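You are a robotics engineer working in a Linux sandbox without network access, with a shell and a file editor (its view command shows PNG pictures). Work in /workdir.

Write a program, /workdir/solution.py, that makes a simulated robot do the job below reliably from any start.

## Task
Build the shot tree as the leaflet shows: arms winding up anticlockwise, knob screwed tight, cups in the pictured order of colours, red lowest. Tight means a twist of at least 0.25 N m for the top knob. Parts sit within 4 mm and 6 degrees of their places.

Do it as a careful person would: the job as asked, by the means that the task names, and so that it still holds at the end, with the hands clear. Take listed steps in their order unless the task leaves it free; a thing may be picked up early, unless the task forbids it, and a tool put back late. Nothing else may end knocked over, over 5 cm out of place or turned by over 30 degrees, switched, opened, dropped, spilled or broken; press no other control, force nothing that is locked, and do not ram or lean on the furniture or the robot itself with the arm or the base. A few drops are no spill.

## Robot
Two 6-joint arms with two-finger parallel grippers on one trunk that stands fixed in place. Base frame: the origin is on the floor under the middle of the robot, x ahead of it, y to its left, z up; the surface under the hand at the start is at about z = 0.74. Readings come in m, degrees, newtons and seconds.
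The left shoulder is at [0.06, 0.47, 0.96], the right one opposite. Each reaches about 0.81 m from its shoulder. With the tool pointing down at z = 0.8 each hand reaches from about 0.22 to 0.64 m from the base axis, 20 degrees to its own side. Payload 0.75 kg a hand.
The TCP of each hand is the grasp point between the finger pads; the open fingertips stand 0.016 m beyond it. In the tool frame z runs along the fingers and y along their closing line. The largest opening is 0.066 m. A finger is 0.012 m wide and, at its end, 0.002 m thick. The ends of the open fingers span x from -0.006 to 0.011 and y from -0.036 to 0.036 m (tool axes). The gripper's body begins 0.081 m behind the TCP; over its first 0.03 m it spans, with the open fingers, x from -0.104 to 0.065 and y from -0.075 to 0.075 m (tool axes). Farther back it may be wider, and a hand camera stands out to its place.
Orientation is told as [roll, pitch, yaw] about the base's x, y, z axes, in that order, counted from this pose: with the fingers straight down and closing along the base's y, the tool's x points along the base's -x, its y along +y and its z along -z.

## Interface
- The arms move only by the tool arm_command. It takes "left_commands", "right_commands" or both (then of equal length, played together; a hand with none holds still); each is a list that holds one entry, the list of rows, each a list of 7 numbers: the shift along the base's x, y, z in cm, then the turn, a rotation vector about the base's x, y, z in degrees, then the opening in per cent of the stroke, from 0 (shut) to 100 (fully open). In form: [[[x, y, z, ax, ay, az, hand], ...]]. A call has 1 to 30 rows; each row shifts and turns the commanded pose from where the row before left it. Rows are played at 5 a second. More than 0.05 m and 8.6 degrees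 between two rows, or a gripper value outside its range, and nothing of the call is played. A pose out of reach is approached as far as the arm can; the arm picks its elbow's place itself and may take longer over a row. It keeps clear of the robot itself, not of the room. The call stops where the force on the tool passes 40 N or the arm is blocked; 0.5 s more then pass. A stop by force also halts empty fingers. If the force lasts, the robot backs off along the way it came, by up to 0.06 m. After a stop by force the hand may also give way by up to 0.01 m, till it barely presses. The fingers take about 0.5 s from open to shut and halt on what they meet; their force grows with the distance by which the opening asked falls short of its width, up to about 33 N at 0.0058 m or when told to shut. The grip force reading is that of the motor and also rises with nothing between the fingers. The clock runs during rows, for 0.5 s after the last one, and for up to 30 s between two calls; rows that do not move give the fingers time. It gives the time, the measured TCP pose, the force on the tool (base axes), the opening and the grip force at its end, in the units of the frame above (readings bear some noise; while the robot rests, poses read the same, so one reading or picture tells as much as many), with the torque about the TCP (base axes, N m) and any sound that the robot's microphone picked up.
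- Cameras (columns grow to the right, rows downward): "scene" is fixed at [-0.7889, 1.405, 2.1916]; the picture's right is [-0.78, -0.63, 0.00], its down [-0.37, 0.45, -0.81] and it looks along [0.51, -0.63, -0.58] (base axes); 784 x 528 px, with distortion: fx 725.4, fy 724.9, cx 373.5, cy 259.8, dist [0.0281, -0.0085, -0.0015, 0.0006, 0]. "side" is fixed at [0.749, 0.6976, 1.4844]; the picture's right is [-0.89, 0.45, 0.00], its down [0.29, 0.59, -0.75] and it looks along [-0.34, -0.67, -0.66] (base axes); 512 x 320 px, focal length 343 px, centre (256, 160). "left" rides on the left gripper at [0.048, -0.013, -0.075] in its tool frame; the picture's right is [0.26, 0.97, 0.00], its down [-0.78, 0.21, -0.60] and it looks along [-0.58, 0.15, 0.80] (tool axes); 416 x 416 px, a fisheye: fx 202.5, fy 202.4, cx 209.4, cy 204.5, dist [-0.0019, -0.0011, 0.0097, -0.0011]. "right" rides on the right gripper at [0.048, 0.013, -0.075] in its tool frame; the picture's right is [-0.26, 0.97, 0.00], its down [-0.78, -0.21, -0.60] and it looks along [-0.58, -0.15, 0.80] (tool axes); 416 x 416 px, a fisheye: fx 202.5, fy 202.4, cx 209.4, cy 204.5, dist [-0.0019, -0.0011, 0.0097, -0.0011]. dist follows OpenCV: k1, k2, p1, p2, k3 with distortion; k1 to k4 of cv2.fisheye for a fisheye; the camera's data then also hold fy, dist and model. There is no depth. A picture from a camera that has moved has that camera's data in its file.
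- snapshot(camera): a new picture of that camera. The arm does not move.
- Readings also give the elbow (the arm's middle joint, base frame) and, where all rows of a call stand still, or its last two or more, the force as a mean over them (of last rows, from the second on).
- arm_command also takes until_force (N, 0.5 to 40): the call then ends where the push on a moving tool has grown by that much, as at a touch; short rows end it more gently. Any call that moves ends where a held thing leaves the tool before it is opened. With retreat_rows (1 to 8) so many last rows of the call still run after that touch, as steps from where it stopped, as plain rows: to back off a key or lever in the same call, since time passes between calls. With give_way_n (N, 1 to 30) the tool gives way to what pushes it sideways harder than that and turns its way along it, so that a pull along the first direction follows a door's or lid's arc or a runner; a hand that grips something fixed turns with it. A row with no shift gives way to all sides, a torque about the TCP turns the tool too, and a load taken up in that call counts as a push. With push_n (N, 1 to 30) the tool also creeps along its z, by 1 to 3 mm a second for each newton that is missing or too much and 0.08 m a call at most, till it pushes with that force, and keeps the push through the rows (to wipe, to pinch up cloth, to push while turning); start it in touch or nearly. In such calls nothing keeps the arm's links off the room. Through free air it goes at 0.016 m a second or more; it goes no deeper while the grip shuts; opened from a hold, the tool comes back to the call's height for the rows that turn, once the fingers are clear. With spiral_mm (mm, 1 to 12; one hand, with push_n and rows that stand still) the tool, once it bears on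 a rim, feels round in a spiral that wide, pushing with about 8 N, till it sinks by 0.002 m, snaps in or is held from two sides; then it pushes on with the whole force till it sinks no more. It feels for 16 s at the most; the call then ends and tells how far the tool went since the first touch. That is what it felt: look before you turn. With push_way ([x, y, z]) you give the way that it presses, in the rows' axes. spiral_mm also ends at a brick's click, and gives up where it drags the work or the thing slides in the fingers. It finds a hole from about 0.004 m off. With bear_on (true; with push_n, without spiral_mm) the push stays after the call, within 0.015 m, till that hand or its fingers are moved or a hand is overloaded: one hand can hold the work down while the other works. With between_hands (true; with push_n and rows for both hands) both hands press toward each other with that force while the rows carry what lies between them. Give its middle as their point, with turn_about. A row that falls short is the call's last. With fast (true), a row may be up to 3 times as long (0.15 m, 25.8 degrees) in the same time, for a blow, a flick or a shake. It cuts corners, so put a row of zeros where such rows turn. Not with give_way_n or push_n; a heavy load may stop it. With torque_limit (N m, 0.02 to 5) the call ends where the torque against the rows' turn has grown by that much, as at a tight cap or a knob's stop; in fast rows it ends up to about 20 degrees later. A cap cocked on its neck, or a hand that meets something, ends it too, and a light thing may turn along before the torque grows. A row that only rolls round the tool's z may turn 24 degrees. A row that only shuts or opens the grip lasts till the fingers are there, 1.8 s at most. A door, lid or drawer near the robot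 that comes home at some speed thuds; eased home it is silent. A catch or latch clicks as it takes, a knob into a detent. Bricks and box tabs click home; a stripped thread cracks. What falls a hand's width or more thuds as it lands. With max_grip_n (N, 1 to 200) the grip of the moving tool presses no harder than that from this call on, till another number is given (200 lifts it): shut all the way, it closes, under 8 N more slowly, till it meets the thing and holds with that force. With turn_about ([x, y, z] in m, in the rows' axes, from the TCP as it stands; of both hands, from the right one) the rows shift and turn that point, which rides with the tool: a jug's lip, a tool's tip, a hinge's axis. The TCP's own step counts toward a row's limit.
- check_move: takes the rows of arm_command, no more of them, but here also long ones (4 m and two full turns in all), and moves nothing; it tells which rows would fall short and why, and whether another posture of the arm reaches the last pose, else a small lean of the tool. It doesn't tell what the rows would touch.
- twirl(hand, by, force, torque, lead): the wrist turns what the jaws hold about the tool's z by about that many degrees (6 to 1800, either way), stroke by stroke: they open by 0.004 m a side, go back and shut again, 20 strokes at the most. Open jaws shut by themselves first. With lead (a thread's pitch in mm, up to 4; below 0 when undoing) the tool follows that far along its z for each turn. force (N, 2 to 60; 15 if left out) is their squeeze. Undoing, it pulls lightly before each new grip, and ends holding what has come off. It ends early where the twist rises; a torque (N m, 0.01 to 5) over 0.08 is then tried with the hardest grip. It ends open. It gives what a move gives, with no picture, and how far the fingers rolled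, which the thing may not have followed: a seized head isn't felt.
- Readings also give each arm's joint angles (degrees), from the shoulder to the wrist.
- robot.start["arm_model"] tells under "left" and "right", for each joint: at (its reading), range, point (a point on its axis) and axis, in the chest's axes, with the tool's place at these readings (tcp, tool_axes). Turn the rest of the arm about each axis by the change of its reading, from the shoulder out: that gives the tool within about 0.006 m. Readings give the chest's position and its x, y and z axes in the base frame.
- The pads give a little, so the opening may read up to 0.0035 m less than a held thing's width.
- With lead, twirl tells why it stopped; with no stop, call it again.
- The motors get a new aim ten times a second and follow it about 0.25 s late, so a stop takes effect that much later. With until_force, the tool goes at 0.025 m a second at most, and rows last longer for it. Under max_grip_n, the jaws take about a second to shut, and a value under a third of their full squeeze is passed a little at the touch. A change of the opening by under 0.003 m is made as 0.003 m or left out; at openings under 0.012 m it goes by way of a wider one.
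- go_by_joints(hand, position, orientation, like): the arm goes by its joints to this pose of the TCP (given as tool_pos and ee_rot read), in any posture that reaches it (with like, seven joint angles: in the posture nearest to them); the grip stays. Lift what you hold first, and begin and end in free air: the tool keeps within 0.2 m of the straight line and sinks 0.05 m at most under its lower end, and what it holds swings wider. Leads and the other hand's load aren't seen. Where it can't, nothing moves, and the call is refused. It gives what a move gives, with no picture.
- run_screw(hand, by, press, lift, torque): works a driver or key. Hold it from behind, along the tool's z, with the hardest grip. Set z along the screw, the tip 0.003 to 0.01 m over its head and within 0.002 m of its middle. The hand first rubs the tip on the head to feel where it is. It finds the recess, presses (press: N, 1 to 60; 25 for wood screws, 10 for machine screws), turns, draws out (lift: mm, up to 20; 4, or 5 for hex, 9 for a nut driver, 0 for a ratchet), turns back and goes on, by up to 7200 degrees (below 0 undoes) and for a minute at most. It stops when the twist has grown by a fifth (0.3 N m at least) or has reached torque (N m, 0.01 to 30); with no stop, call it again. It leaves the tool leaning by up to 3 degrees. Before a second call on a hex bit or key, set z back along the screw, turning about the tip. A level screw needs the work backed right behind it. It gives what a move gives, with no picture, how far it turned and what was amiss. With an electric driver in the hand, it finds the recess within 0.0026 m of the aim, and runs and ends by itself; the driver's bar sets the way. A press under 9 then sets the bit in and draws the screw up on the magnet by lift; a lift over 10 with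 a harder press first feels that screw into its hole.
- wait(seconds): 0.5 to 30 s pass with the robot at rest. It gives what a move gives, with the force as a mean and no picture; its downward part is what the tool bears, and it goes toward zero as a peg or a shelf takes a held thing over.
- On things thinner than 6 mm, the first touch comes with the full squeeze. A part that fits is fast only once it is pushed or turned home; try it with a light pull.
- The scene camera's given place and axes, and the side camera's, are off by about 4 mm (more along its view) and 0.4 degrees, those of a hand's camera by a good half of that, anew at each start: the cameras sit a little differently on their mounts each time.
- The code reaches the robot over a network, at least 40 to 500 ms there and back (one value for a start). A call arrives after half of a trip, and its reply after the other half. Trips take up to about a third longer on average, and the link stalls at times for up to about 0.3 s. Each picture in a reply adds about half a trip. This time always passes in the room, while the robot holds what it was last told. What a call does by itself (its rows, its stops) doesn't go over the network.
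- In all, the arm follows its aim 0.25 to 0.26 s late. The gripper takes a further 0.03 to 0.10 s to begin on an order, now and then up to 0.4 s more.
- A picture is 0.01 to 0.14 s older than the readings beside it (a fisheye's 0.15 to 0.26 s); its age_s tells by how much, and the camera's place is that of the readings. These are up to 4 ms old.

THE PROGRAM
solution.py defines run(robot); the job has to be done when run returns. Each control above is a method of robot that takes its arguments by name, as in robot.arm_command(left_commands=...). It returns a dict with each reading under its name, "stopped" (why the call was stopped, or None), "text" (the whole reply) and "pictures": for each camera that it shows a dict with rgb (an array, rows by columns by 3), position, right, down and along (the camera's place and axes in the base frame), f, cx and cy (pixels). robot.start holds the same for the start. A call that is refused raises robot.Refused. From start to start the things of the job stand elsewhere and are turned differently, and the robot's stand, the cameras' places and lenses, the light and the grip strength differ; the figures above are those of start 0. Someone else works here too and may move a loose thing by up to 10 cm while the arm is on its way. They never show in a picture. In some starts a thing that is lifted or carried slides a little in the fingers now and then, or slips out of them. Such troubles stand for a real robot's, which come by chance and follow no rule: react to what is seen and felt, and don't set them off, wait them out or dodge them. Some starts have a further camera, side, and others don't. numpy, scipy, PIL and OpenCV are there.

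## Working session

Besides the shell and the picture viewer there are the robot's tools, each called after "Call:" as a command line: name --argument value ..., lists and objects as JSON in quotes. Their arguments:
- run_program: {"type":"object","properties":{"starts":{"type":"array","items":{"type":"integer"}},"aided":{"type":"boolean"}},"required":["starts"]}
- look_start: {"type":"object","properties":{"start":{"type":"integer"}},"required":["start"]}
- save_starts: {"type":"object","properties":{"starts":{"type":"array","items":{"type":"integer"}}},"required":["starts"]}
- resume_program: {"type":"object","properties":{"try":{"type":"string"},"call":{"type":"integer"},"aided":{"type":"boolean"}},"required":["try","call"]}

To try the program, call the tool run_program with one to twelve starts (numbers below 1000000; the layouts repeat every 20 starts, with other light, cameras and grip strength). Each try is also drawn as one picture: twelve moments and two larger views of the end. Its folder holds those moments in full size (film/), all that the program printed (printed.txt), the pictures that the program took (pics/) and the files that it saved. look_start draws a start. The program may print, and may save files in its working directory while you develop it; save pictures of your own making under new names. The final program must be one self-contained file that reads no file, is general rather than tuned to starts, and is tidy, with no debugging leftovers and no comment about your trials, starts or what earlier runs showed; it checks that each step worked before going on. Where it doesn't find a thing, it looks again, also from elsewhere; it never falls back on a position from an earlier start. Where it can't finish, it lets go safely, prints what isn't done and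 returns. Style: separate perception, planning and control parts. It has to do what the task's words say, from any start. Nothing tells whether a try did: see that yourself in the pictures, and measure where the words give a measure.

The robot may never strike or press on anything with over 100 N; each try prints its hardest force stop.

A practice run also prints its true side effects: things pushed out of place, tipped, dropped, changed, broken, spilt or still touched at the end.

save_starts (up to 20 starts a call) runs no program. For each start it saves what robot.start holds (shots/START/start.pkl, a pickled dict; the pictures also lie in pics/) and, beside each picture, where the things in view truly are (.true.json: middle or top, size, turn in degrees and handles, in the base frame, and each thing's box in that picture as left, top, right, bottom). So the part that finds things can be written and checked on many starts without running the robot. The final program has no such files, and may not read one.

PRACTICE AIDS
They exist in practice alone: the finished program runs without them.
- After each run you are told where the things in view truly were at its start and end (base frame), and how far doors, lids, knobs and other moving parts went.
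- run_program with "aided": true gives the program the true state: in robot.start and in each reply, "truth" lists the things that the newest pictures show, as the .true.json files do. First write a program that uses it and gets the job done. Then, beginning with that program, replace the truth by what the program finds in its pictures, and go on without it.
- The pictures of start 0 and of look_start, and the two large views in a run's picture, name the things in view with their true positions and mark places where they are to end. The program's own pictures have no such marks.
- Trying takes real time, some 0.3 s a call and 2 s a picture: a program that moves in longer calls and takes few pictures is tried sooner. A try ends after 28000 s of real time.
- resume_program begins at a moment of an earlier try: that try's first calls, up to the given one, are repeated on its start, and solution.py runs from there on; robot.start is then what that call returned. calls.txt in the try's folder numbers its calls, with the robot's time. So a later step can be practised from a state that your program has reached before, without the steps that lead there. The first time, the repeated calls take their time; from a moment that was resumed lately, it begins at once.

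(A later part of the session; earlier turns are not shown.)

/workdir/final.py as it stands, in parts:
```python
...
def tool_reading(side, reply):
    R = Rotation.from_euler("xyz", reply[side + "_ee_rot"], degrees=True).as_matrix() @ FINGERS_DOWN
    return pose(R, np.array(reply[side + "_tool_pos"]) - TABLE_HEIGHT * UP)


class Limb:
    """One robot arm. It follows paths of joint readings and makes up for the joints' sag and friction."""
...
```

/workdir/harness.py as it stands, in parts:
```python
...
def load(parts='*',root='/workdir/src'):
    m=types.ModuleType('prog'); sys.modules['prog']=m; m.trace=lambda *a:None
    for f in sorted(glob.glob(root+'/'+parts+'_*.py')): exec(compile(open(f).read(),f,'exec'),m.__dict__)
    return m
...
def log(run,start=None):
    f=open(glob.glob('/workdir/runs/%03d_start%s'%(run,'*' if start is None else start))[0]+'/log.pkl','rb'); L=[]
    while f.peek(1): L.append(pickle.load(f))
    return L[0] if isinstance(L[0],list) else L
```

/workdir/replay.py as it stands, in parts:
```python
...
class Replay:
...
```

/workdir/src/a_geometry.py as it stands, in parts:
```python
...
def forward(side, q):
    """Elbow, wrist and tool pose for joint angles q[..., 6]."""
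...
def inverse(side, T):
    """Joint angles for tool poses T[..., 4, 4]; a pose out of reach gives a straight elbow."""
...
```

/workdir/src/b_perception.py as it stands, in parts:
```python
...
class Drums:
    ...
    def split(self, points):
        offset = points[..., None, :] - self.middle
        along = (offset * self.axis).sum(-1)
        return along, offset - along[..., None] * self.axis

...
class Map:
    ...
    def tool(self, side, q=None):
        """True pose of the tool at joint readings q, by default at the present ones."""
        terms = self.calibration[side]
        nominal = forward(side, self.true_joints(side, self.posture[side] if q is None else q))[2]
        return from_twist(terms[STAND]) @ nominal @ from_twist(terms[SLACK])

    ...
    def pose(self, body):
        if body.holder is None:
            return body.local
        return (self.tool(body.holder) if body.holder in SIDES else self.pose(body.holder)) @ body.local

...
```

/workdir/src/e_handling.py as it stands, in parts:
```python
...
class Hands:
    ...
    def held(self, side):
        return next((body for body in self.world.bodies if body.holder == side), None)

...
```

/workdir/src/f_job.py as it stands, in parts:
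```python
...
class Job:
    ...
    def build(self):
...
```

View /workdir/v/a.png

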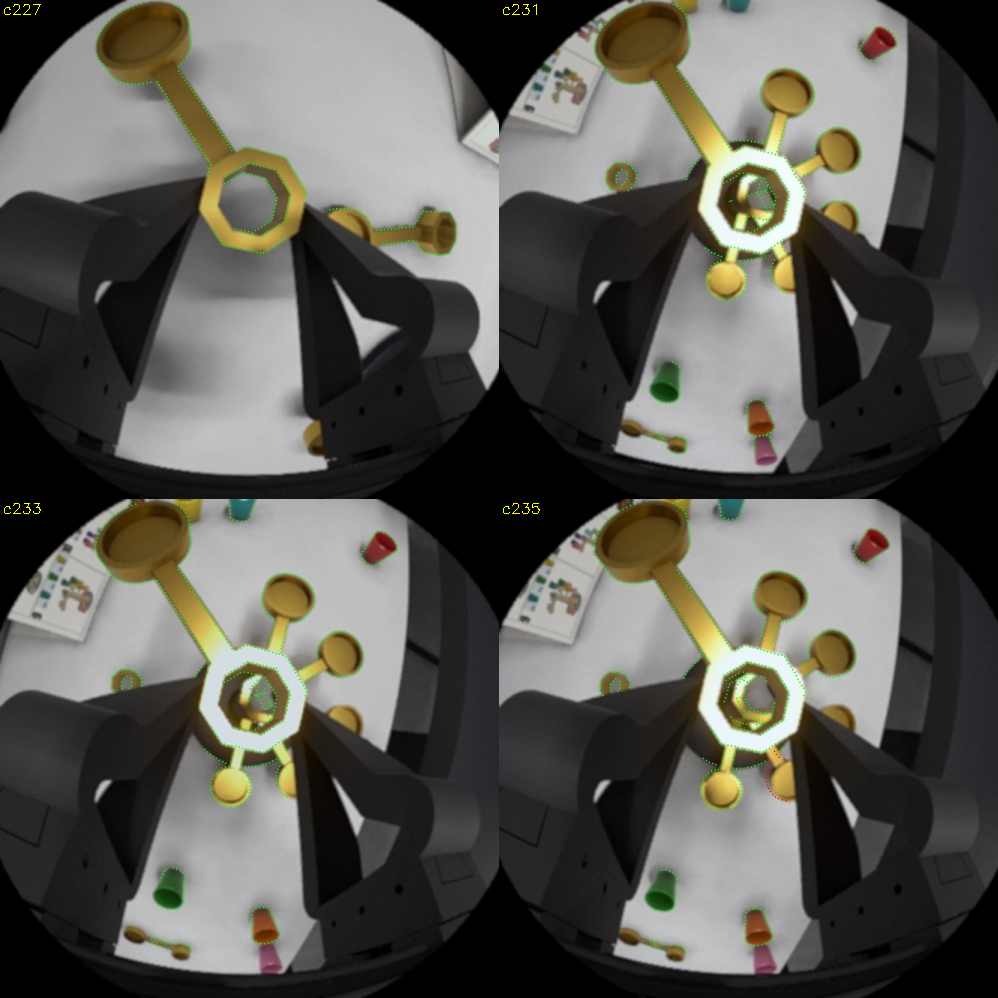

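```bash
cd /workdir && cat > x1.py <<'E'
import harness,numpy as np
P=harness.load()
L=harness.log(30,303)
for c in range(226,236):
    n,k,r=L[c]
    if n!='arm_command': continue
    rows=k.get('left_commands',[[]])[0]
    print(c,n,len(rows),'t',r['time_s'],'pos',r['left_tool_pos'],'rot',r['left_ee_rot'],'F',r['left_ft_force'],'q',r['left_joint angles'],r.get('stopped'))
    print('    ',[l for l in r['text'].split('\n') if ':' not in l[:30] or 'short' in l or 'clear' in l][:5])
print(L[230][2]['text'])
for c in (228,229,230): print(np.array(L[c][1]['left_commands'][0]))
E
python3 x1.py
```

```text
226 arm_command 7 t 423.1 pos [0.6242, 0.1602, 0.8173] rot [0.1, 32.6, 167.4] F [0.7, 0.1, -1.3] q [31.9, 49.7, 0.0, 64.5, -17.6, 35.9, -149.2] None
     ["left joints allow a turn about the tool's z of: [20.0, -320.0]"]
228 arm_command 30 t 430.1 pos [0.6438, 0.108, 1.0131] rot [18.0, -40.8, -54.7] F [1.0, -1.6, -2.6] q [32.7, 43.4, 0.0, 42.9, -4.1, 50.0, -13.9] None
     ["left joints allow a turn about the tool's z of: [160.0, -190.0]"]
229 arm_command 30 t 436.7 pos [0.4872, 0.0017, 0.984] rot [-14.2, 28.9, 73.5] F [4.7, -4.0, 0.5] q [41.8, 42.5, 0.0, 45.0, 20.3, 67.3, 115.3] None
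     ["left joints allow a turn about the tool's z of: [290.0, -60.0]"]
230 arm_command 6 t 438.5 pos [0.4804, 0.004, 0.9802] rot [-4.2, 30.9, 88.7] F [6.1, 3.7, -6.2] q [41.7, 42.5, 0.0, 45.5, 21.5, 69.0, 127.9] None
     ["left joints allow a turn about the tool's z of: [300.0, -40.0]"]
232 arm_command 5 t 440.5 pos [0.4787, 0.0036, 0.9811] rot [-6.8, 32.7, 87.2] F [14.4, 2.9, 5.5] q [41.8, 39.7, 0.0, 51.2, 22.5, 63.7, 125.5] None
     ["left joints allow a turn about the tool's z of: [300.0, -50.0]"]
234 arm_command 4 t 442.3 pos [0.4703, -0.0022, 0.978] rot [-5.7, 32.6, 87.4] F [6.9, 5.3, 0.2] q [42.7, 39.7, 0.0, 51.7, 22.8, 63.8, 126.0] None
     ["left joints allow a turn about the tool's z of: [300.0, -50.0]"]
time_s: 438.5
left_tool_pos: [0.4804, 0.004, 0.9802]
left_ee_rot: [-4.2, 30.9, 88.7]
left_ft_force: [6.1, 3.7, -6.2]
left_ft_torque: [0.03, -0.24, 0.14]
left_grip_width: 0.0352
left_gripper_force: 32.6
left_joint angles: [41.7, 42.5, 0.0, 45.5, 21.5, 69.0, 127.9]
left_elbow: [0.2441, 0.306, 1.1411]
right_tool_pos: [0.2916, -0.4702, 1.1074]
right_ee_rot: [-0.1, -10.1, -0.1]
right_ft_force: [1.3, 0.4, -0.4]
right_ft_torque: [-0.01, -0.01, 0.03]
right_grip_width: 0.066
right_gripper_force: 0.2
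right_joint angles: [0.1, -30.0, 0.0, 109.6, -0.1, 90.4, 0.1]
right_elbow: [-0.039, -0.4699, 1.2501]
left joints allow a turn about the tool's z of: [300.0, -40.0]
chest position: [0.0003, 0.0002, 0.9599]
chest axes: [[1.0, 0.0, -0.0003], [0.0, 1.0, -0.0001], [0.0003, 0.0001, 1.0]]
[[ 0.33 -0.28  1.76 -2.31 -0.7   2.13  0.  ]
 [ 0.07 -0.09  0.29 -1.45  0.21  1.78  0.  ]
 [ 0.07 -0.1   0.34 -1.67  0.25  2.03  0.  ]
 [-0.   -0.27  0.4  -1.99  0.31  2.24  0.  ]
 [ 0.1  -0.14  0.48 -2.39  0.39  2.86  0.  ]
 [ 0.11 -0.16  0.58 -2.86  0.48  3.39  0.  ]
 [ 0.12 -0.19  0.68 -3.39  0.6   3.97  0.  ]
 [ 0.13 -0.21  0.79 -3.96  0.74  4.56  0.  ]
 [ 0.13 -0.24  0.91 -4.55  0.9   5.15  0.  ]
 [ 0.13 -0.26  1.02 -5.13  1.08  5.69  0.  ]
 [ 0.12 -0.28  1.13 -5.68  1.28  6.17  0.  ]
 [ 0.05 -0.15  0.61 -3.09  0.75  3.28  0.  ]
 [ 0.05 -0.15  0.61 -3.09  0.75  3.28  0.  ]
 [ 0.04 -0.15  0.65 -3.3   0.85  3.42  0.  ]
 [ 0.04 -0.15  0.65 -3.3   0.85  3.42  0.  ]
 [ 0.02 -0.15  0.68 -3.47  0.96  3.5   0.  ]
 [ 0.02 -0.15  0.68 -3.47  0.96  3.5   0.  ]
 [ 0.01 -0.15  0.7  -3.59  1.06  3.52  0.  ]
 [ 0.01 -0.15  0.7  -3.59  1.06  3.52  0.  ]
 [-0.01 -0.14  0.71 -3.64  1.14  3.48  0.  ]
 [-0.01 -0.14  0.71 -3.64  1.14  3.48  0.  ]
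 [-0.03 -0.14  0.71 -3.64  1.21  3.38  0.  ]
 [-0.03 -0.14  0.71 -3.64  1.21  3.38  0.  ]
 [-0.05 -0.13  0.69 -3.57  1.26  3.23  0.  ]
 [-0.05 -0.13  0.69 -3.57  1.26  3.23  0.  ]
 [-0.06 -0.12  0.67 -3.44  1.28  3.03  0.  ]
 [-0.06 -0.12  0.67 -3.44  1.28  3.03  0.  ]
 [-0.07 -0.1   0.63 -3.26  1.27  2.8   0.  ]
 [-0.07 -0.1   0.63 -3.26  1.27  2.8   0.  ]
 [-0.16 -0.18  1.17 -6.06  2.46  5.08  0.  ]]
[[-0.17 -0.16  1.06 -5.53  2.33  4.53  0.  ]
 [-0.16 -0.13  0.95 -4.96  2.16  3.97  0.  ]
 [-0.16 -0.11  0.83 -4.36  1.95  3.43  0.  ]
 [-0.15 -0.09  0.72 -3.76  1.73  2.91  0.  ]
 [-0.13 -0.08  0.61 -3.19  1.5   2.44  0.  ]
 [-0.12 -0.06  0.51 -2.68  1.28  2.02  0.  ]
 [-0.1  -0.05  0.43 -2.24  1.08  1.67  0.  ]
 [-0.09 -0.04  0.36 -1.89  0.93  1.4   0.  ]
 [-0.08 -0.03  0.31 -1.65  0.82  1.21  0.  ]
 [-0.07 -0.03  0.29 -1.53  0.76  1.11  0.  ]
 [-0.32 -0.22 -0.84 -0.93  2.15  0.9   0.  ]
 [-0.32 -0.31 -0.26 -1.64  1.82  1.14  0.  ]
 [ 0.04 -0.74 -3.4  -0.69  4.6   1.63  0.  ]
 [-0.63 -0.55 -0.46 -2.72  3.3   2.34  0.  ]
 [-0.84 -0.7  -0.58 -3.36  4.33  3.1   0.  ]
 [-1.05 -0.83 -0.68 -3.87  5.39  3.91  0.  ]
 [-0.63 -0.47 -0.38 -2.07  3.19  2.34  0.  ]
 [-0.63 -0.47 -0.38 -2.07  3.19  2.34  0.  ]
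 [-0.72 -0.5  -0.4  -2.06  3.58  2.66  0.  ]
 [-0.72 -0.5  -0.4  -2.06  3.58  2.66  0.  ]
 [-0.78 -0.51 -0.4  -1.9   3.82  2.87  0.  ]
 [-0.78 -0.51 -0.4  -1.9   3.82  2.87  0.  ]
 [-0.8  -0.48 -0.37 -1.62  3.88  2.93  0.  ]
 [-0.8  -0.48 -0.37 -1.62  3.88  2.93  0.  ]
 [-0.78 -0.44 -0.33 -1.28  3.74  2.84  0.  ]
 [-0.78 -0.44 -0.33 -1.28  3.74  2.84  0.  ]
 [-0.72 -0.38 -0.28 -0.94  3.42  2.61  0.  ]
 [-0.72 -0.38 -0.28 -0.94  3.42  2.61  0.  ]
 [-1.26 -0.61 -0.45 -1.28  5.91  4.53  0.  ]
 [-1.04 -0.48 -0.34 -0.81  4.84  3.71  0.  ]]
[[-0.81 -0.36 -0.25 -0.48  3.75  2.88  0.  ]
 [-0.61 -0.26 -0.18 -0.28  2.78  2.14  0.  ]
 [-0.45 -0.19 -0.13 -0.16  2.07  1.59  0.  ]
 [-0.37 -0.15 -0.1  -0.1   1.68  1.29  0.  ]
 [ 0.    0.    0.    0.    0.    0.    0.  ]
 [ 0.24  0.1   1.67 -1.2  -1.65  0.07  0.  ]]
```

```bash
cd /workdir && cat replay.py; cat r4.py; grep -h "travel c" runs/030_start*/out.txt | awk '{gsub(/[\[\]]/," "); print}' | python3 -c "
import sys,numpy as np
A=np.array([[float(x) for x in l.split()[3:9]] for l in sys.stdin])
print(len(A)); print(np.percentile(A,[0,0.5,2,16,50,84,98,99.5,100],axis=0).round(2))"
```

```text
import os; os.environ['OMP_NUM_THREADS']=os.environ['OPENBLAS_NUM_THREADS']='1'
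import harness, numpy as np
class End(Exception): pass
class Replay:
    class Refused(Exception): pass
    def __init__(s,run,start,upto=10**9):
        s.L=harness.log(run,start); s.start=harness.fat(s.L[0][2]); s.log=[s.L[0]]; s.upto=upto
    def __getattr__(s,name):
        def call(**k):
            i=len(s.log)
            if i>=len(s.L) or i>s.upto: raise End('end of log')
            if s.L[i][0]!=name: raise End('diverged at %d: %s vs %s'%(i,name,s.L[i][0]))
            s.log.append(s.L[i]); return harness.fat(s.L[i][2])
        return call
import replay,harness,sys,numpy as np,pickle,copy
P=harness.load(); D=P.DEG
R=replay.Replay(int(sys.argv[1]),sys.argv[2]); j=P.Job(R); W=j.world
U=np.r_[[1e-3]*3,[D]*3]
snaps={}
def trace(kind,*a):
    if kind=='force': a[0].force=a[1]
    if kind=='step' and a[0]=='=====' and ('cup' in a[1] or 'knob' in a[1]):
        snaps[len(R.log)-1]=pickle.dumps(W)
        if 'pink' in a[1] or 'red' in a[1]:
            print('c',len(R.log)-1,a[1],'tree',P.to_twist(j.tree.local)/U)
            for k,b in enumerate(j.stack):
                print('  ',k,P.to_twist(P.invert(P.seat(k))@b.local)/U,'sd',np.sqrt(np.diag(W.doubt[b.slot,b.slot]))/U)
            print('   knob',j.knob.local[:3,3]*1000)
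            for s in P.SIDES: print('  ',s,'mount',W.calibration[s][P.MOUNT]/U)
P.trace=trace
try: j.build()
except replay.End as e: print(e)
pickle.dump(snaps,open('v/snaps_%s_%s.pkl'%tuple(sys.argv[1:3]),'wb'))
539
[[-3.99e+00 -8.90e-01 -1.04e+01 -1.04e+00 -9.00e-01 -2.34e+00]
 [-6.40e-01 -7.30e-01 -1.98e+00 -6.90e-01 -7.20e-01 -9.10e-01]
 [-3.70e-01 -5.10e-01 -1.35e+00 -4.70e-01 -5.20e-01 -5.80e-01]
 [-1.20e-01 -2.00e-01 -5.80e-01 -2.20e-01 -1.40e-01 -2.60e-01]
 [ 1.00e-02  5.00e-02 -1.50e-01 -1.00e-02  1.50e-01  0.00e+00]
 [ 1.30e-01  3.30e-01  2.10e-01  2.10e-01  5.00e-01  2.70e-01]
 [ 3.80e-01  7.80e-01  8.20e-01  5.00e-01  1.03e+00  6.20e-01]
 [ 5.20e-01  1.15e+00  1.20e+00  9.20e-01  1.64e+00  8.40e-01]
 [ 1.46e+00  3.15e+00  1.39e+00  2.45e+00  4.25e+00  5.07e+00]]
```

```bash
cd /workdir && grep  "travel c" runs/030_start*/out.txt runs/029_start*/out.txt | awk '{gsub(/[\[\]]/," "); print}' | python3 -c "
import sys,numpy as np
for l in sys.stdin:
    w=l.split(); a=np.array([float(x) for x in w[4:10]])
    if np.abs(a).max()>1.3: print(w[0][5:17],w[2],w[3],a)"
cat > x2.py <<'E'
import replay,harness,sys,numpy as np,pickle,copy
P=harness.load(); D=P.DEG
R=replay.Replay(30,303,232); j=P.Job(R); W=j.world
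U=np.r_[[1e-3]*3,[D]*3]
of=P.Limb.follow; op=P.Limb.play
def follow(s,path,*a,**k):
    if len(R.log)==228:
        s.dbg=path
    return of(s,path,*a,**k)
def play(s,commands,*a,**k):
    if len(R.log)==228:
        b=j.hands.held('left'); post=W.pose(j.tree)[:3,3]
        for q,c in zip(list(s.dbg)+[s.dbg[-1]]*2,commands):
            T=W.tool('left',q)@b.local; Tc=W.tool('left',c+s.sag(c))@b.local
            print(q/D,(c-q)/D,(T[:3,3]-post)*1000,(Tc[:3,3]-post)*1000)
    return op(s,commands,*a,**k)
P.Limb.follow=follow; P.Limb.play=play
try: j.build()
except replay.End as e: print(e)
b=j.hands.held('left'); post=W.pose(j.tree)[:3,3]
for c in (228,229,230):
    q=P.inverse('left',P.tool_reading('left',R.L[c][2])); print(c,q/D,((W.tool('left',q)@b.local)[:3,3]-post)*1000)
E
python3 x2.py
```

```text
030_start300 c101 r [ 0.04  0.51 -1.52 -0.2   1.19 -0.28]
030_start300 c737 l [-0.19  0.72 -2.17  0.23  1.6   0.02]
030_start301 c223 l [-0.15  0.55 -1.31 -0.06  1.16  0.35]
030_start303 c230 l [ 1.46  1.79 -1.06  1.28  0.3  -0.34]
030_start303 c314 l [-3.99  1.25 -0.89  0.76  1.05 -2.34]
030_start305 c96 r [-0.82  0.65  1.39  2.45 -0.22 -1.98]
030_start309 c69 r [ 0.01  1.06 -4.21 -0.18  1.86  0.09]
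030_start309 c72 r [  0.36   3.15 -10.4    0.65   4.25   5.07]
030_start310 c44 r [-0.03  0.86 -1.68  0.21  0.91 -0.35]
030_start310 c160 r [-0.02  0.87 -1.85  0.03  1.22 -0.23]
030_start310 c264 l [-0.    1.11 -1.74 -0.3   0.95  0.62]
030_start310 c305 l [ 0.13  0.38 -1.58 -0.46  1.74  0.46]
030_start311 c284 r [ 0.02  0.75 -1.57 -0.2   1.11  0.25]
030_start312 c84 r [ 0.    0.78 -1.48 -0.06  0.75  0.45]
030_start312 c689 r [-0.13  0.97 -1.9  -0.18  1.22  0.61]
030_start315 c620 r [ 0.12  0.44 -1.31 -0.11  0.62  0.09]
029_start202 c369 l [ 0.08  0.56 -1.4  -0.45  0.7   0.69]
029_start206 c151 r [-0.03  0.76 -1.45  0.04  0.88 -0.39]
029_start206 c554 r [ 0.13  1.6  -1.33 -0.33  0.3   0.27]
029_start207 c189 l [-0.06 -0.21 -2.87 -0.28  4.82  0.08]
029_start208 c52 l [-0.02  0.63 -1.74 -0.04  1.18  0.65]
029_start208 c257 r [-0.4  -1.08 -0.44  1.42  0.93 -0.54]
029_start208 c275 r [-0.03  0.62 -1.45 -0.07  1.03  0.49]
029_start213 c137 l [ 0.02  0.52 -1.74 -0.1   1.03  0.77]
029_start213 c177 l [ 0.06 -0.07  0.23  1.42 -0.28 -1.43]
029_start214 c302 r [ 0.01  1.35 -2.47  0.04  1.49  0.06]
029_start216 c190 r [ 0.1   0.6  -1.85 -0.22  1.23 -0.51]
029_start216 c760 r [-0.07  0.46 -1.32  0.39  0.4  -0.45]
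[-31.92  49.62  64.18  17.31  36.13 147.33] [ 0.   -2.92 -0.79 -0.1   0.11 -0.25] [169.38 179.39  52.68] [173.31 176.81  69.44]
[-31.93  49.51  63.88  17.1   36.33 145.26] [ 0.   -2.92 -0.79 -0.1   0.1  -0.25] [170.23 178.28  55.5 ] [174.09 175.73  72.31]
[-31.94  49.38  63.53  16.86  36.56 142.89] [ 0.   -2.92 -0.79 -0.1   0.1  -0.25] [171.19 177.01  58.75] [174.98 174.5   75.6 ]
[-31.96  49.23  63.11  16.57  36.83 140.09] [-0.16 -2.92 -0.79 -0.1   0.1  -0.25] [172.3  175.52  62.6 ] [175.15 171.43  79.52]
[-31.98  49.05  62.61  16.23  37.15 136.73] [-0.16 -2.93 -0.8  -0.11  0.1  -0.25] [173.59 173.74  67.24] [176.33 169.7   84.24]
[-32.    48.83  62.02  15.83  37.54 132.73] [-0.16 -2.93 -0.8  -0.11  0.1  -0.25] [175.09 171.63  72.81] [177.69 167.65  89.89]
[-32.02  48.57  61.32  15.35  37.99 128.02] [-0.16 -2.93 -0.8  -0.11  0.09 -0.25] [176.79 169.16  79.43] [179.22 165.26  96.61]
[-32.05  48.28  60.51  14.8   38.52 122.54] [-0.16 -2.94 -0.8  -0.11  0.09 -0.25] [178.66 166.33  87.15] [180.9  162.52 104.45]
[-32.08  47.94  59.59  14.16  39.12 116.31] [-0.16 -2.94 -0.81 -0.11  0.09 -0.25] [180.66 163.15  96.03] [182.68 159.45 113.45]
[-32.12  47.56  58.55  13.46  39.79 109.34] [-0.16 -2.95 -0.81 -0.11  0.08 -0.25] [182.75 159.65 106.06] [184.51 156.07 123.61]
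[-32.16  47.14  57.42  12.68  40.53 101.69] [-0.16 -2.95 -0.81 -0.11  0.08 -0.25] [184.84 155.89 117.18] [186.32 152.44 134.87]
[-32.2   46.69  56.19  11.85  41.33  93.43] [-0.16 -2.95 -0.82 -0.11  0.07 -0.25] [186.86 151.94 129.29] [188.03 148.64 147.12]
[-32.25  46.22  54.9   10.96  42.18  84.68] [-0.16 -2.95 -0.82 -0.12  0.07 -0.25] [188.72 147.87 142.26] [189.57 144.73 160.22]
[-32.29  45.72  53.54  10.03  43.06  75.55] [-0.16 -2.95 -0.82 -0.12  0.06 -0.25] [190.35 143.77 155.9 ] [190.85 140.8  173.99]
[-32.34  45.21  52.16   9.09  43.96  66.2 ] [-0.16 -2.95 -0.83 -0.12  0.05 -0.25] [191.68 139.72 170.  ] [191.82 136.94 188.2 ]
[-32.39  44.7   50.76   8.13  44.87  56.77] [-0.16 -2.95 -0.83 -0.13  0.05 -0.25] [192.66 135.81 184.32] [192.43 133.22 202.63]
[-32.44  44.19  49.38   7.18  45.77  47.42] [-0.16 -2.95 -0.83 -0.13  0.04 -0.25] [193.26 132.1  198.61] [192.68 129.7  217.  ]
[-32.49  43.7   48.02   6.26  46.65  38.29] [-0.16 -2.94 -0.83 -0.13  0.04 -0.25] [193.49 128.64 212.62] [192.55 126.43 231.08]
[-32.53  43.22  46.73   5.37  47.5   29.54] [-0.16 -2.94 -0.83 -0.14  0.03 -0.25] [193.38 125.48 226.11] [192.09 123.46 244.62]
[-32.58  42.77  45.5    4.53  48.29  21.28] [-0.16 -2.93 -0.83 -0.14  0.03 -0.25] [192.95 122.63 238.87] [191.35 120.79 257.41]
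[-32.61  42.35  44.37   3.76  49.03  13.63] [-0.16 -2.93 -0.83 -0.14  0.03 -0.25] [192.29 120.11 250.72] [190.38 118.43 269.28]
[-32.65  41.98  43.33   3.05  49.7    6.66] [-0.16 -2.92 -0.83 -0.15  0.02 -0.25] [191.45 117.91 261.52] [189.27 116.38 280.08]
[-32.68  41.64  42.41   2.42  50.31   0.43] [-0.16 -2.91 -0.83 -0.15  0.02 -0.25] [190.51 116.01 271.18] [188.09 114.62 289.74]
[-32.71  41.34  41.6    1.87  50.83  -5.04] [-0.16 -2.91 -0.83 -0.15  0.02 -0.25] [189.54 114.41 279.66] [186.9  113.14 298.21]
[-32.74  41.08  40.9    1.39  51.29  -9.76] [-0.16 -2.9  -0.83 -0.15  0.02 -0.25] [188.59 113.07 286.97] [185.77 111.9  305.51]
[-32.76  40.87  40.31   0.98  51.68 -13.76] [-0.16 -2.9  -0.83 -0.16  0.01 -0.25] [187.7  111.96 293.17] [184.73 110.89 311.7 ]
[-32.77  40.68  39.81   0.64  52.   -17.12] [-0.16 -2.89 -0.83 -0.16  0.01 -0.25] [186.9  111.06 298.37] [183.8  110.05 316.88]
[-32.79  40.53  39.39   0.36  52.27 -19.92] [-0.16 -2.89 -0.83 -0.16  0.01 -0.25] [186.19 110.31 302.71] [182.98 109.37 321.21]
[-32.8   40.4   39.04   0.12  52.5  -22.29] [-0.16 -2.89 -0.83 -0.16  0.01 -0.25] [185.56 109.7  306.37] [182.26 108.81 324.86]
[-32.81  40.29  38.74  -0.09  52.7  -24.36] [-0.16 -2.88 -0.83 -0.16  0.01 -0.25] [184.99 109.17 309.57] [181.61 108.33 328.04]
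[-32.82  40.19  38.45  -0.28  52.88 -26.27] [-0.16 -2.88 -0.83 -0.16  0.01 -0.25] [184.44 108.68 312.53] [180.99 107.88 330.99]
[-33.02  40.2   38.61  -0.72  53.19 -28.22] [-0.16 -2.88 -0.03 -0.16  0.01 -0.25] [181.52 106.09 310.29] [177.07 105.95 322.39]
[-33.27  40.21  38.8   -1.25  53.56 -30.61] [-0.16 -2.88 -0.03 -0.17  0.01 -0.25] [177.88 102.93 307.58] [173.46 102.79 319.66]
[-33.59  40.23  39.06  -1.97  54.07 -33.84] [-0.16 -0.29 -0.03 -0.17  0.02 -0.25] [172.91  98.71 303.96] [171.71  96.65 284.66]
[-34.04  40.25  39.41  -2.94  54.75 -38.19] [-0.16 -0.29 -0.03 -0.17  0.02 -0.25] [166.09  93.1  299.18] [164.73  91.12 279.98]
[-34.61  40.28  39.86  -4.19  55.62 -43.82] [-0.16 -0.29 -0.03 -0.18  0.03 -0.25] [157.03  85.96 293.14] [155.48  84.1  274.09]
[-35.32  40.32  40.42  -5.72  56.7  -50.72] [-0.16 -0.29 -0.03 -0.19  0.03 -0.25] [145.6   77.39 285.99] [143.82  75.69 267.11]
[-36.13  40.36  41.06  -7.51  57.96 -58.74] [-0.16 -0.29 -0.03 -0.2   0.04 -0.25] [131.88  67.72 278.02] [129.85  66.2  259.37]
[-37.04  40.4   41.77  -9.48  59.34 -67.6 ] [-0.16 -0.29 -0.03 -0.21  0.05 -0.25] [116.22  57.43 269.71] [113.93  56.1  251.3 ]
[-37.99  40.45  42.52 -11.55  60.8  -76.9 ] [-0.16 -0.29 -0.03 -0.22  0.07 -0.25] [ 99.24  47.07 261.53] [ 96.71  45.95 243.4 ]
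[-38.93  40.5   43.27 -13.62  62.25 -86.2 ] [-0.16 -0.29 -0.02 -0.23  0.08 -0.25] [ 81.77  37.19 253.95] [ 79.02  36.29 236.11]
[-39.84  40.55  43.98 -15.59  63.63 -95.06] [-0.16 -0.29 -0.02 -0.24  0.09 -0.25] [ 64.71  28.26 247.31] [ 61.78  27.55 229.75]
[ -40.66   40.59   44.63  -17.37   64.89 -103.08] [-0.16 -0.29 -0.02 -0.25  0.1  -0.25] [ 48.96  20.58 241.79] [ 45.87  20.04 224.5 ]
[ -41.36   40.63   45.18  -18.91   65.97 -109.98] [-0.16 -0.29 -0.02 -0.26  0.11 -0.25] [ 35.2   14.29 237.43] [ 32.01  13.9  220.37]
[ -41.93   40.66   45.63  -20.16   66.85 -115.61] [-0.16 -0.29 -0.02 -0.27  0.12 -0.25] [ 23.87   9.39 234.15] [ 20.59   9.11 217.27]
[ -42.38   40.68   45.98  -21.13   67.53 -119.96] [-0.16 -0.28 -0.02 -0.28  0.13 -0.25] [ 15.05   5.74 231.78] [ 11.71   5.55 215.05]
[ -42.71   40.7    46.24  -21.84   68.03 -123.18] [-0.16 -0.28 -0.02 -0.28  0.13 -0.25] [  8.47   3.11 230.11] [  5.09   2.98 213.5 ]
[ -42.95   40.71   46.43  -22.38   68.4  -125.58] [-0.16 -0.28 -0.02 -0.28  0.13 -0.25] [  3.57   1.2  228.93] [  0.17   1.12 212.39]
[ -43.15   40.72   46.59  -22.81   68.71 -127.53] [-0.16 -0.28 -0.02 -0.29  0.14 -0.25] [ -0.43  -0.32 228.  ] [ -3.85  -0.37 211.53]
[ -43.15   40.72   46.59  -22.81   68.71 -127.53] [-0.16 -0.28 -0.02 -0.29  0.14 -0.25] [ -0.43  -0.32 228.  ] [ -3.85  -0.37 211.53]
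[ -43.15   40.72   46.59  -22.81   68.71 -127.53] [ 0.   -1.57 -0.42 -0.13 -0.13  0.  ] [ -0.43  -0.32 228.  ] [ -0.46  -0.3  228.15]
end of log
228 [-32.7   43.37  42.86   4.02  49.97  13.91] [193.76 118.37 248.01]
229 [ -41.87   42.5    45.1   -20.18   67.26 -115.36] [ 25.52   9.93 216.85]
230 [ -41.69   42.52   45.53  -21.53   69.01 -127.87] [ 17.07  12.47 213.26]
```

```bash
cd /workdir && cat > x3.py <<'E'
import harness,sys,numpy as np,glob,re,pickle
P=harness.load(); D=P.DEG
rows=[]
for d in sorted(glob.glob('runs/029_*')+glob.glob('runs/030_*')):
    run,st=int(d[5:8]),d.split('start')[1]
    try: L=harness.log(run,st)
    except Exception as e: continue
    E=[]
    for l in open(d+'/out.txt'):
        m=re.match(r'\s+travel c(\d+) (.) \[(.*)\]',l)
        if m:
            c=int(m[1]); side={'l':'left','r':'right'}[m[2]]; e=np.array(m[3].split(),float)*D
            q=P.inverse(side,P.tool_reading(side,L[c][2])); A=P.forward(side,q)[2]; B=P.forward(side,q-e)[2]
            v=(A[:3,3]-B[:3,3])*1000; E.append(v); rows.append((run,st,c,side,v,q))
    E=np.array(E); print(run,st,len(E),'dz',np.percentile(E[:,2],[0,5,50,95,100]).round(1),'lat',np.percentile(np.hypot(E[:,0],E[:,1]),[50,95,100]).round(1))
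for r in rows:
    if r[4][2]<-8 or np.hypot(*r[4][:2])>9: print(r[:4],r[4].round(1),(r[5]/D).round())
E
python3 x3.py
```

```text
Traceback (most recent call last):
  File "/workdir/x3.py", line 15, in <module>
    E=np.array(E); print(run,st,len(E),'dz',np.percentile(E[:,2],[0,5,50,95,100]).round(1),'lat',np.percentile(np.hypot(E[:,0],E[:,1]),[50,95,100]).round(1))
                                                          ~^^^^^
IndexError: too many indices for array: array is 1-dimensional, but 2 were indexed
```

```bash
cd /workdir && sed -i 's/^    E=np.array(E); print/    if not E: continue\n    E=np.array(E); print/' x3.py && python3 x3.py
```

```text
29 202 69 dz [-5.8 -2.9  0.4  3.1  5.6] lat [1.2 2.4 4.1]
29 204 63 dz [-1.6 -1.4  0.3  2.3  3. ] lat [0.8 1.6 2.9]
29 206 56 dz [-10.5  -3.5   0.6   3.4   4.4] lat [1.  2.  2.8]
29 207 64 dz [-6.8 -1.3  0.8  3.5 14.3] lat [1.  2.1 2.5]
29 208 62 dz [-8.  -1.5  1.   3.3 12.7] lat [0.9 1.6 3.9]
29 210 4 dz [-1.5 -1.5 -0.4  2.3  2.7] lat [0.8 1.  1. ]
29 212 7 dz [-1.6 -1.6  1.4  3.6  3.7] lat [1.3 2.1 2.1]
29 213 62 dz [-2.5 -1.5  0.6  2.7  4.1] lat [0.9 1.6 1.9]
29 214 58 dz [-4.6 -2.5 -0.3  3.6  6.5] lat [1.2 2.2 3.6]
29 216 61 dz [-5.  -1.5  0.9  3.3  4.7] lat [1.4 2.9 3.1]
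29 218 63 dz [-3.8 -2.2  0.5  3.   4.9] lat [0.9 1.7 2.2]
30 300 64 dz [-5.9 -2.4  0.9  3.7  4.6] lat [0.9 2.1 2.6]
30 301 60 dz [-8.8 -2.9  0.6  4.6  6. ] lat [0.9 1.9 2.4]
30 303 30 dz [-14.4  -4.3  -0.1   1.9   2.2] lat [ 1.  14.4 28.2]
30 305 58 dz [-12.8  -3.8   0.2   3.1   4.9] lat [0.9 2.1 9.1]
30 309 64 dz [-5.9 -3.2  0.1  3.3 20.6] lat [1.  2.5 5.7]
30 310 76 dz [-4.6 -2.2  0.2  4.5  9.4] lat [0.9 2.1 3.8]
30 311 60 dz [-2.3 -1.9  1.   3.4  5.4] lat [1.3 2.6 3. ]
30 312 67 dz [-5.2 -2.5  0.8  3.2  4.1] lat [1.3 2.6 2.8]
30 315 60 dz [-2.8 -1.8  0.7  2.9  5.5] lat [1.3 2.5 3.2]
(29, '206', 554, 'right') [  1.    1.8 -10.5] [ 37.  54.  36.  25.  60. -47.]
(29, '208', 315, 'right') [ 1.5  0.3 -8. ] [ 39.  45.  41.  30.  78. -71.]
(30, '301', 618, 'right') [ 1.2 -1.2 -8.8] [ 35.  50.  43.  29.  55. -46.]
(30, '303', 230, 'left') [ 16.6  11.3 -14.4] [ -42.   43.   46.  -22.   69. -128.]
(30, '303', 314, 'left') [-23.4 -15.6  -5.6] [-48.  22. 116. -30.  38. -79.]
(30, '305', 96, 'right') [ -6.5  -6.4 -12.8] [ 22.  37.  88.  16.  33. 146.]
```

```bash
cd /workdir && cat > x4.py <<'E'
import replay,harness,sys,numpy as np,pickle
run=int(sys.argv[1]); 
for st in sys.argv[2:]:
    P=harness.load(root='/workdir/old/src_%03d'%run)
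    R=replay.Replay(run,st); j=P.Job(R); out=[]
    ot=P.Limb.travel
    def travel(s,waypoints,opening=None):
        q0=s.q.copy(); ot(s,waypoints,opening); out.append((st,len(R.log)-1,s.side,q0,np.array(waypoints),s.q.copy(),s.stopped))
    P.Limb.travel=travel
    def trace(kind,*a): pass
    P.trace=trace
    try: j.build()
    except replay.End as e: print(e)
    pickle.dump(out,open('v/trav_%s.pkl'%st,'wb')); print(st,len(out),flush=True)
E
(python3 x4.py 30 300 301 303 305 309 310 311 312 315 > v/x4a.txt 2>&1 &) ; (python3 x4.py 29 202 204 206 207 208 213 214 216 218 > v/x4b.txt 2>&1 &)
grep -n "stroke\|twists\|knob at\|TROUBLE\|=====\|arc" runs/030_start300/out.txt | sed -n '/knob on/,/red cup/p' | cut -c1-250
```

```text
364:c289 ===== knob on the stud
398:c314 ===== knob tight
399:c314 arc 80.0
406:c320 stroke None -0.0231 0.0362
410:c323 knob at 208.9167 tree [472.73 -11.95] 89.8036 top arm [ 2.9   1.28 -0.2 ]
411:c325 stroke None 0.0311 0.0352
415:c328 knob at 208.7271 tree [472.71 -11.97] 89.8354 top arm [ 2.9   1.41 -0.12]
416:c330 stroke None 0.0825 0.036
420:c333 knob at 208.4838 tree [472.68 -12.04] 89.8912 top arm [ 2.97  1.34 -0.08]
421:c335 stroke None 0.0062 0.036
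428:c340 knob at 208.2577 tree [472.68 -12.09] 89.8552 top arm [ 2.98  1.36 -0.02]
429:c342 stroke None 0.0204 0.0352
433:c345 knob at 207.9919 tree [472.7  -12.16] 89.8731 top arm [ 2.97  1.41 -0.08]
434:c347 stroke None 0.0701 0.0362
438:c350 knob at 207.7501 tree [472.73 -12.23] 89.8506 top arm [ 2.97  1.39 -0.01]
439:c352 stroke None 0.0357 0.036
443:c355 knob at 207.4757 tree [472.68 -12.21] 89.8046 top arm [ 3.    1.39 -0.01]
444:c357 stroke None 0.0429 0.0352
457:c366 knob at 207.3527 tree [472.76 -12.15] 89.85 top arm [ 2.91  1.33 -0.06]
458:c368 stroke None 0.0555 0.036
468:c375 knob at 207.1727 tree [472.61 -12.06] 89.9146 top arm [ 2.91  1.25 -0.02]
469:c377 stroke None 0.0453 0.036
473:c380 knob at 206.9733 tree [472.61 -12.11] 89.8784 top arm [2.88 1.31 0.03]
474:c382 stroke None 0.0519 0.0352
478:c385 knob at 206.6948 tree [472.62 -12.14] 89.8187 top arm [2.88 1.29 0.01]
479:c387 stroke None 0.0618 0.0362
483:c390 knob at 206.4478 tree [472.58 -12.14] 89.8196 top arm [ 2.93  1.26 -0.05]
484:c392 stroke None -0.0232 0.036
488:c395 knob at 206.2034 tree [472.6  -12.19] 89.7969 top arm [ 3.01  1.22 -0.07]
489:c397 stroke None 0.0709 0.0352
496:c402 knob at 205.9612 tree [472.45 -12.06] 89.8579 top arm [ 3.05  1.21 -0.04]
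497:c404 stroke None 0.0365 0.0362
501:c407 knob at 205.7695 tree [472.5  -12.11] 89.8574 top arm [ 3.11  1.25 -0.08]
502:c409 stroke None 0.0284 0.036
506:c412 knob at 205.4929 tree [472.59 -12.11] 89.8415 top arm [ 3.08  1.23 -0.04]
507:c414 stroke None 0.1304 0.0352
511:c417 knob at 205.181 tree [472.6  -12.28] 89.8602 top arm [ 3.08  1.31 -0.03]
512:c419 stroke None 0.0734 0.0362
525:c428 knob at 205.0603 tree [472.56 -12.3 ] 89.8424 top arm [ 3.19  1.32 -0.03]
526:c430 stroke None 0.053 0.0358
530:c433 knob at 204.8367 tree [472.57 -12.37] 89.8112 top arm [ 3.17  0.98 -0.15]
531:c435 stroke None 0.0645 0.0354
535:c438 knob at 204.5451 tree [472.5 -12.5] 89.7955 top arm [ 3.15  0.73 -0.14]
536:c440 stroke None 0.1181 0.0362
540:c443 knob at 204.3206 tree [472.46 -12.63] 89.8305 top arm [ 2.94  0.53 -0.24]
541:c445 stroke None 0.0394 0.0358
545:c448 knob at 204.0778 tree [472.48 -12.69] 89.7509 top arm [ 2.6   0.32 -0.25]
546:c450 stroke None 0.0525 0.0354
553:c455 knob at 203.9337 tree [472.41 -12.72] 89.7065 top arm [ 2.09  0.24 -0.25]
554:c457 stroke None -0.0856 0.0362
558:c460 knob at 203.7594 tree [472.39 -12.8 ] 89.7005 top arm [ 1.73  0.26 -0.16]
559:c462 stroke None 0.0972 0.0358
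563:c465 knob at 203.4957 tree [472.36 -12.61] 89.6269 top arm [1.2  0.26 0.05]
564:c467 stroke None 0.0696 0.0352
568:c470 knob at 203.2351 tree [472.4  -12.68] 89.4751 top arm [0.88 0.24 0.12]
569:c472 stroke None 0.0988 0.0362
573:c475 knob at 203.1213 tree [472.37 -12.67] 89.2353 top arm [0.61 0.29 0.09]
574:c477 stroke stopped in row 4 (right hand): the torque grew by the amount asked; the commanded pose is now the measured one -0.0985 0.0352
587:c486 knob at 203.0876 tree [472.52 -12.26] 89.1383 top arm [0.12 0.26 0.05]
601:c500 twists [0.03 0.1  0.21 0.22 0.42 0.37 0.4  0.28 0.26 0.11 0.04 0.41 0.35] 80.4271 0.5908
608:c505 knob at 203.0468 tree [472.46 -12.15] 88.8942 top arm [0.11 0.32 0.01]
623:c520 twists [0.1  0.34 0.34 0.29 0.25 0.2  0.36 0.52 0.43 0.38 0.26 0.12 0.23 0.45] 80.8227 1.4609
627:c523 knob at 202.9172 tree [472.42 -12.26] 88.6867 top arm [ 0.1   0.31 -0.1 ]
641:c537 twists [0.02 0.23 0.2  0.17 0.11 0.34 0.47 0.42 0.29 0.26 0.22 0.27 0.39] 83.7497 1.4213
645:c540 knob at 202.8991 tree [472.39 -12.35] 88.4518 top arm [ 0.19  0.25 -0.16]
658:c553 twists [0.12 0.22 0.27 0.19 0.08 0.13 0.42 0.36 0.26 0.11 0.18 0.51] 83.1649 1.4877
668:c560 knob at 203.0423 tree [472.42 -12.33] 88.2598 top arm [ 0.06  0.3  -0.26]
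683:c575 twists [0.03 0.05 0.31 0.27 0.18 0.08 0.4  0.43 0.39 0.39 0.3  0.15 0.24 0.45] 84.2506 1.6895
690:c580 knob at 202.9645 tree [472.36 -12.42] 88.0166 top arm [ 0.12  0.36 -0.3 ]
705:c595 twists [0.12 0.05 0.41 0.41 0.34 0.26 0.06 0.29 0.37 0.35 0.28 0.19 0.09 0.34] 84.8765 1.6993
712:c600 knob at 203.0506 tree [472.35 -12.51] 87.7819 top arm [ 0.05  0.3  -0.38]
713:c602 stroke stopped in row 8 (right hand): the torque grew by the amount asked; the commanded pose is now the measured one -0.0845 0.0358
726:c611 knob at 203.0865 tree [472.3  -12.37] 87.675 top arm [-0.15  0.37 -0.34]
739:c624 twists [0.15 0.04 0.39 0.25 0.25 0.12 0.14 0.33 0.36 0.25 0.16 0.28] 80.2156 0.7214
746:c629 knob at 202.9999 tree [472.28 -12.31] 87.4925 top arm [-0.11  0.29 -0.42]
747:c631 stroke stopped in row 3 (right hand): the torque grew by the amount asked; the commanded pose is now the measured one -0.0829 0.0362
760:c640 knob at 202.9821 tree [472.38 -12.07] 87.4232 top arm [-0.11  0.26 -0.41]
774:c654 twists [ 0.09 -0.03  0.41  0.41  0.24  0.13  0.06  0.29  0.31  0.28  0.06  0.03  0.31] 85.8824 1.8087
781:c659 knob at 202.9073 tree [472.98 -12.79] 85.9986 top arm [-0.03  0.23 -0.54]
782:c661 stroke stopped in row 3 (right hand): the torque grew by the amount asked; the commanded pose is now the measured one -0.0346 0.0362
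795:c670 knob at 202.9746 tree [473.14 -12.77] 85.8378 top arm [-0.24  0.3  -0.56]
809:c684 twists [ 0.12  0.07  0.29  0.37  0.36 -0.04 -0.05  0.32  0.3   0.28  0.19  0.05  0.37] 85.9545 1.4419
816:c689 knob at 202.9581 tree [473.23 -13.24] 85.6781 top arm [-0.13  0.33 -0.55]
817:c691 stroke stopped in row 3 (right hand): the torque grew by the amount asked; the commanded pose is now the measured one -0.029 0.036
830:c700 knob at 202.965 tree [473.31 -13.1 ] 85.5904 top arm [-0.17  0.28 -0.46]
844:c714 twists [ 0.11  0.08  0.26  0.29  0.2  -0.02  0.3   0.38  0.39  0.27  0.13  0.01  0.4 ] 86.7056 1.9923
851:c719 knob at 202.8688 tree [473.34 -13.45] 85.512 top arm [-0.16  0.27 -0.49]
852:c721 stroke stopped in row 3 (right hand): the torque grew by the amount asked; the commanded pose is now the measured one -0.1245 0.036
865:c730 knob at 202.9035 tree [473.2  -13.46] 85.444 top arm [-0.21  0.25 -0.4 ]
866:c731 TROUBLE the knob is not on the stud
869:c733 search knob
876:c738 ===== knob tight
877:c738 arc 80.0
887:c746 stroke stopped in row 3 (left hand): the torque grew by the amount asked; the commanded pose is now the measured one -0.1333 0.0358
900:c755 knob at 202.6442 tree [473.77 -13.95] 85.9349 top arm [ 0.33  0.01 -0.81]
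913:c768 twists [0.25 0.04 0.27 0.26 0.28 0.19 0.07 0.27 0.3  0.3  0.06 0.3 ] 82.952 2.9439
923:c775 knob at 202.5081 tree [473.84 -14.05] 85.8536 top arm [ 0.34  0.1  -0.78]
924:c777 stroke stopped in row 3 (left hand): the torque grew by the amount asked; the commanded pose is now the measured one -0.1316 0.036
937:c786 knob at 202.5465 tree [473.85 -13.99] 85.8739 top arm [ 0.4  -0.08 -0.88]
951:c800 twists [0.27 0.21 0.05 0.29 0.25 0.21 0.1  0.47 0.42 0.26 0.25 0.09 0.38] 85.4824 2.5312
958:c805 knob at 202.4428 tree [473.84 -14.08] 85.8267 top arm [ 0.34  0.11 -0.93]
974:c821 twists [0.23 0.16 0.27 0.47 0.5  0.34 0.19 0.05 0.41 0.39 0.39 0.36 0.24 0.17 0.26] 84.4302 1.9643
978:c824 knob at 202.3057 tree [473.85 -14.1 ] 85.7557 top arm [ 0.28  0.09 -0.93]
994:c840 twists [0.24 0.08 0.14 0.42 0.36 0.28 0.19 0.21 0.45 0.42 0.42 0.35 0.33 0.22 0.33] 85.2895 2.7588
1001:c845 knob at 202.3195 tree [473.73 -14.06] 85.6426 top arm [ 0.31 -0.01 -1.03]
1017:c861 twists [0.28 0.25 0.07 0.37 0.38 0.37 0.39 0.31 0.18 0.23 0.43 0.36 0.27 0.28 0.16] 82.7353 2.3265
1021:c864 knob at 202.2423 tree [473.77 -13.95] 85.6027 top arm [ 0.21  0.08 -1.14]
1038:c881 twists [0.28 0.21 0.01 0.43 0.52 0.5  0.31 0.29 0.31 0.25 0.49 0.44 0.45 0.38 0.24 0.04] 80.6707 2.6513
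1042:c884 knob at 202.1839 tree [473.8  -14.02] 85.5249 top arm [ 0.26  0.14 -1.27]
1060:c902 twists [0.36 0.38 0.11 0.15 0.41 0.49 0.47 0.32 0.23 0.12 0.55 0.47 0.46 0.32 0.31 0.23 0.29] 86.9863 3.2601
1067:c907 knob at 202.2469 tree [473.68 -14.06] 85.4526 top arm [ 0.3   0.1  -1.32]
1082:c922 twists [0.36 0.28 0.2  0.21 0.49 0.32 0.24 0.1  0.25 0.47 0.38 0.37 0.26 0.18] 80.3242 2.1019
1086:c925 knob at 202.2302 tree [473.71 -13.99] 85.3208 top arm [ 0.14  0.1  -1.27]
1104:c943 twists [0.39 0.31 0.23 0.09 0.41 0.41 0.42 0.3  0.21 0.09 0.53 0.51 0.45 0.43 0.37 0.21 0.33] 85.3342 2.2364
1108:c946 knob at 202.2019 tree [473.7  -14.01] 85.2868 top arm [ 0.16  0.09 -1.45]
1111:c948 ===== red cup in its dish
```

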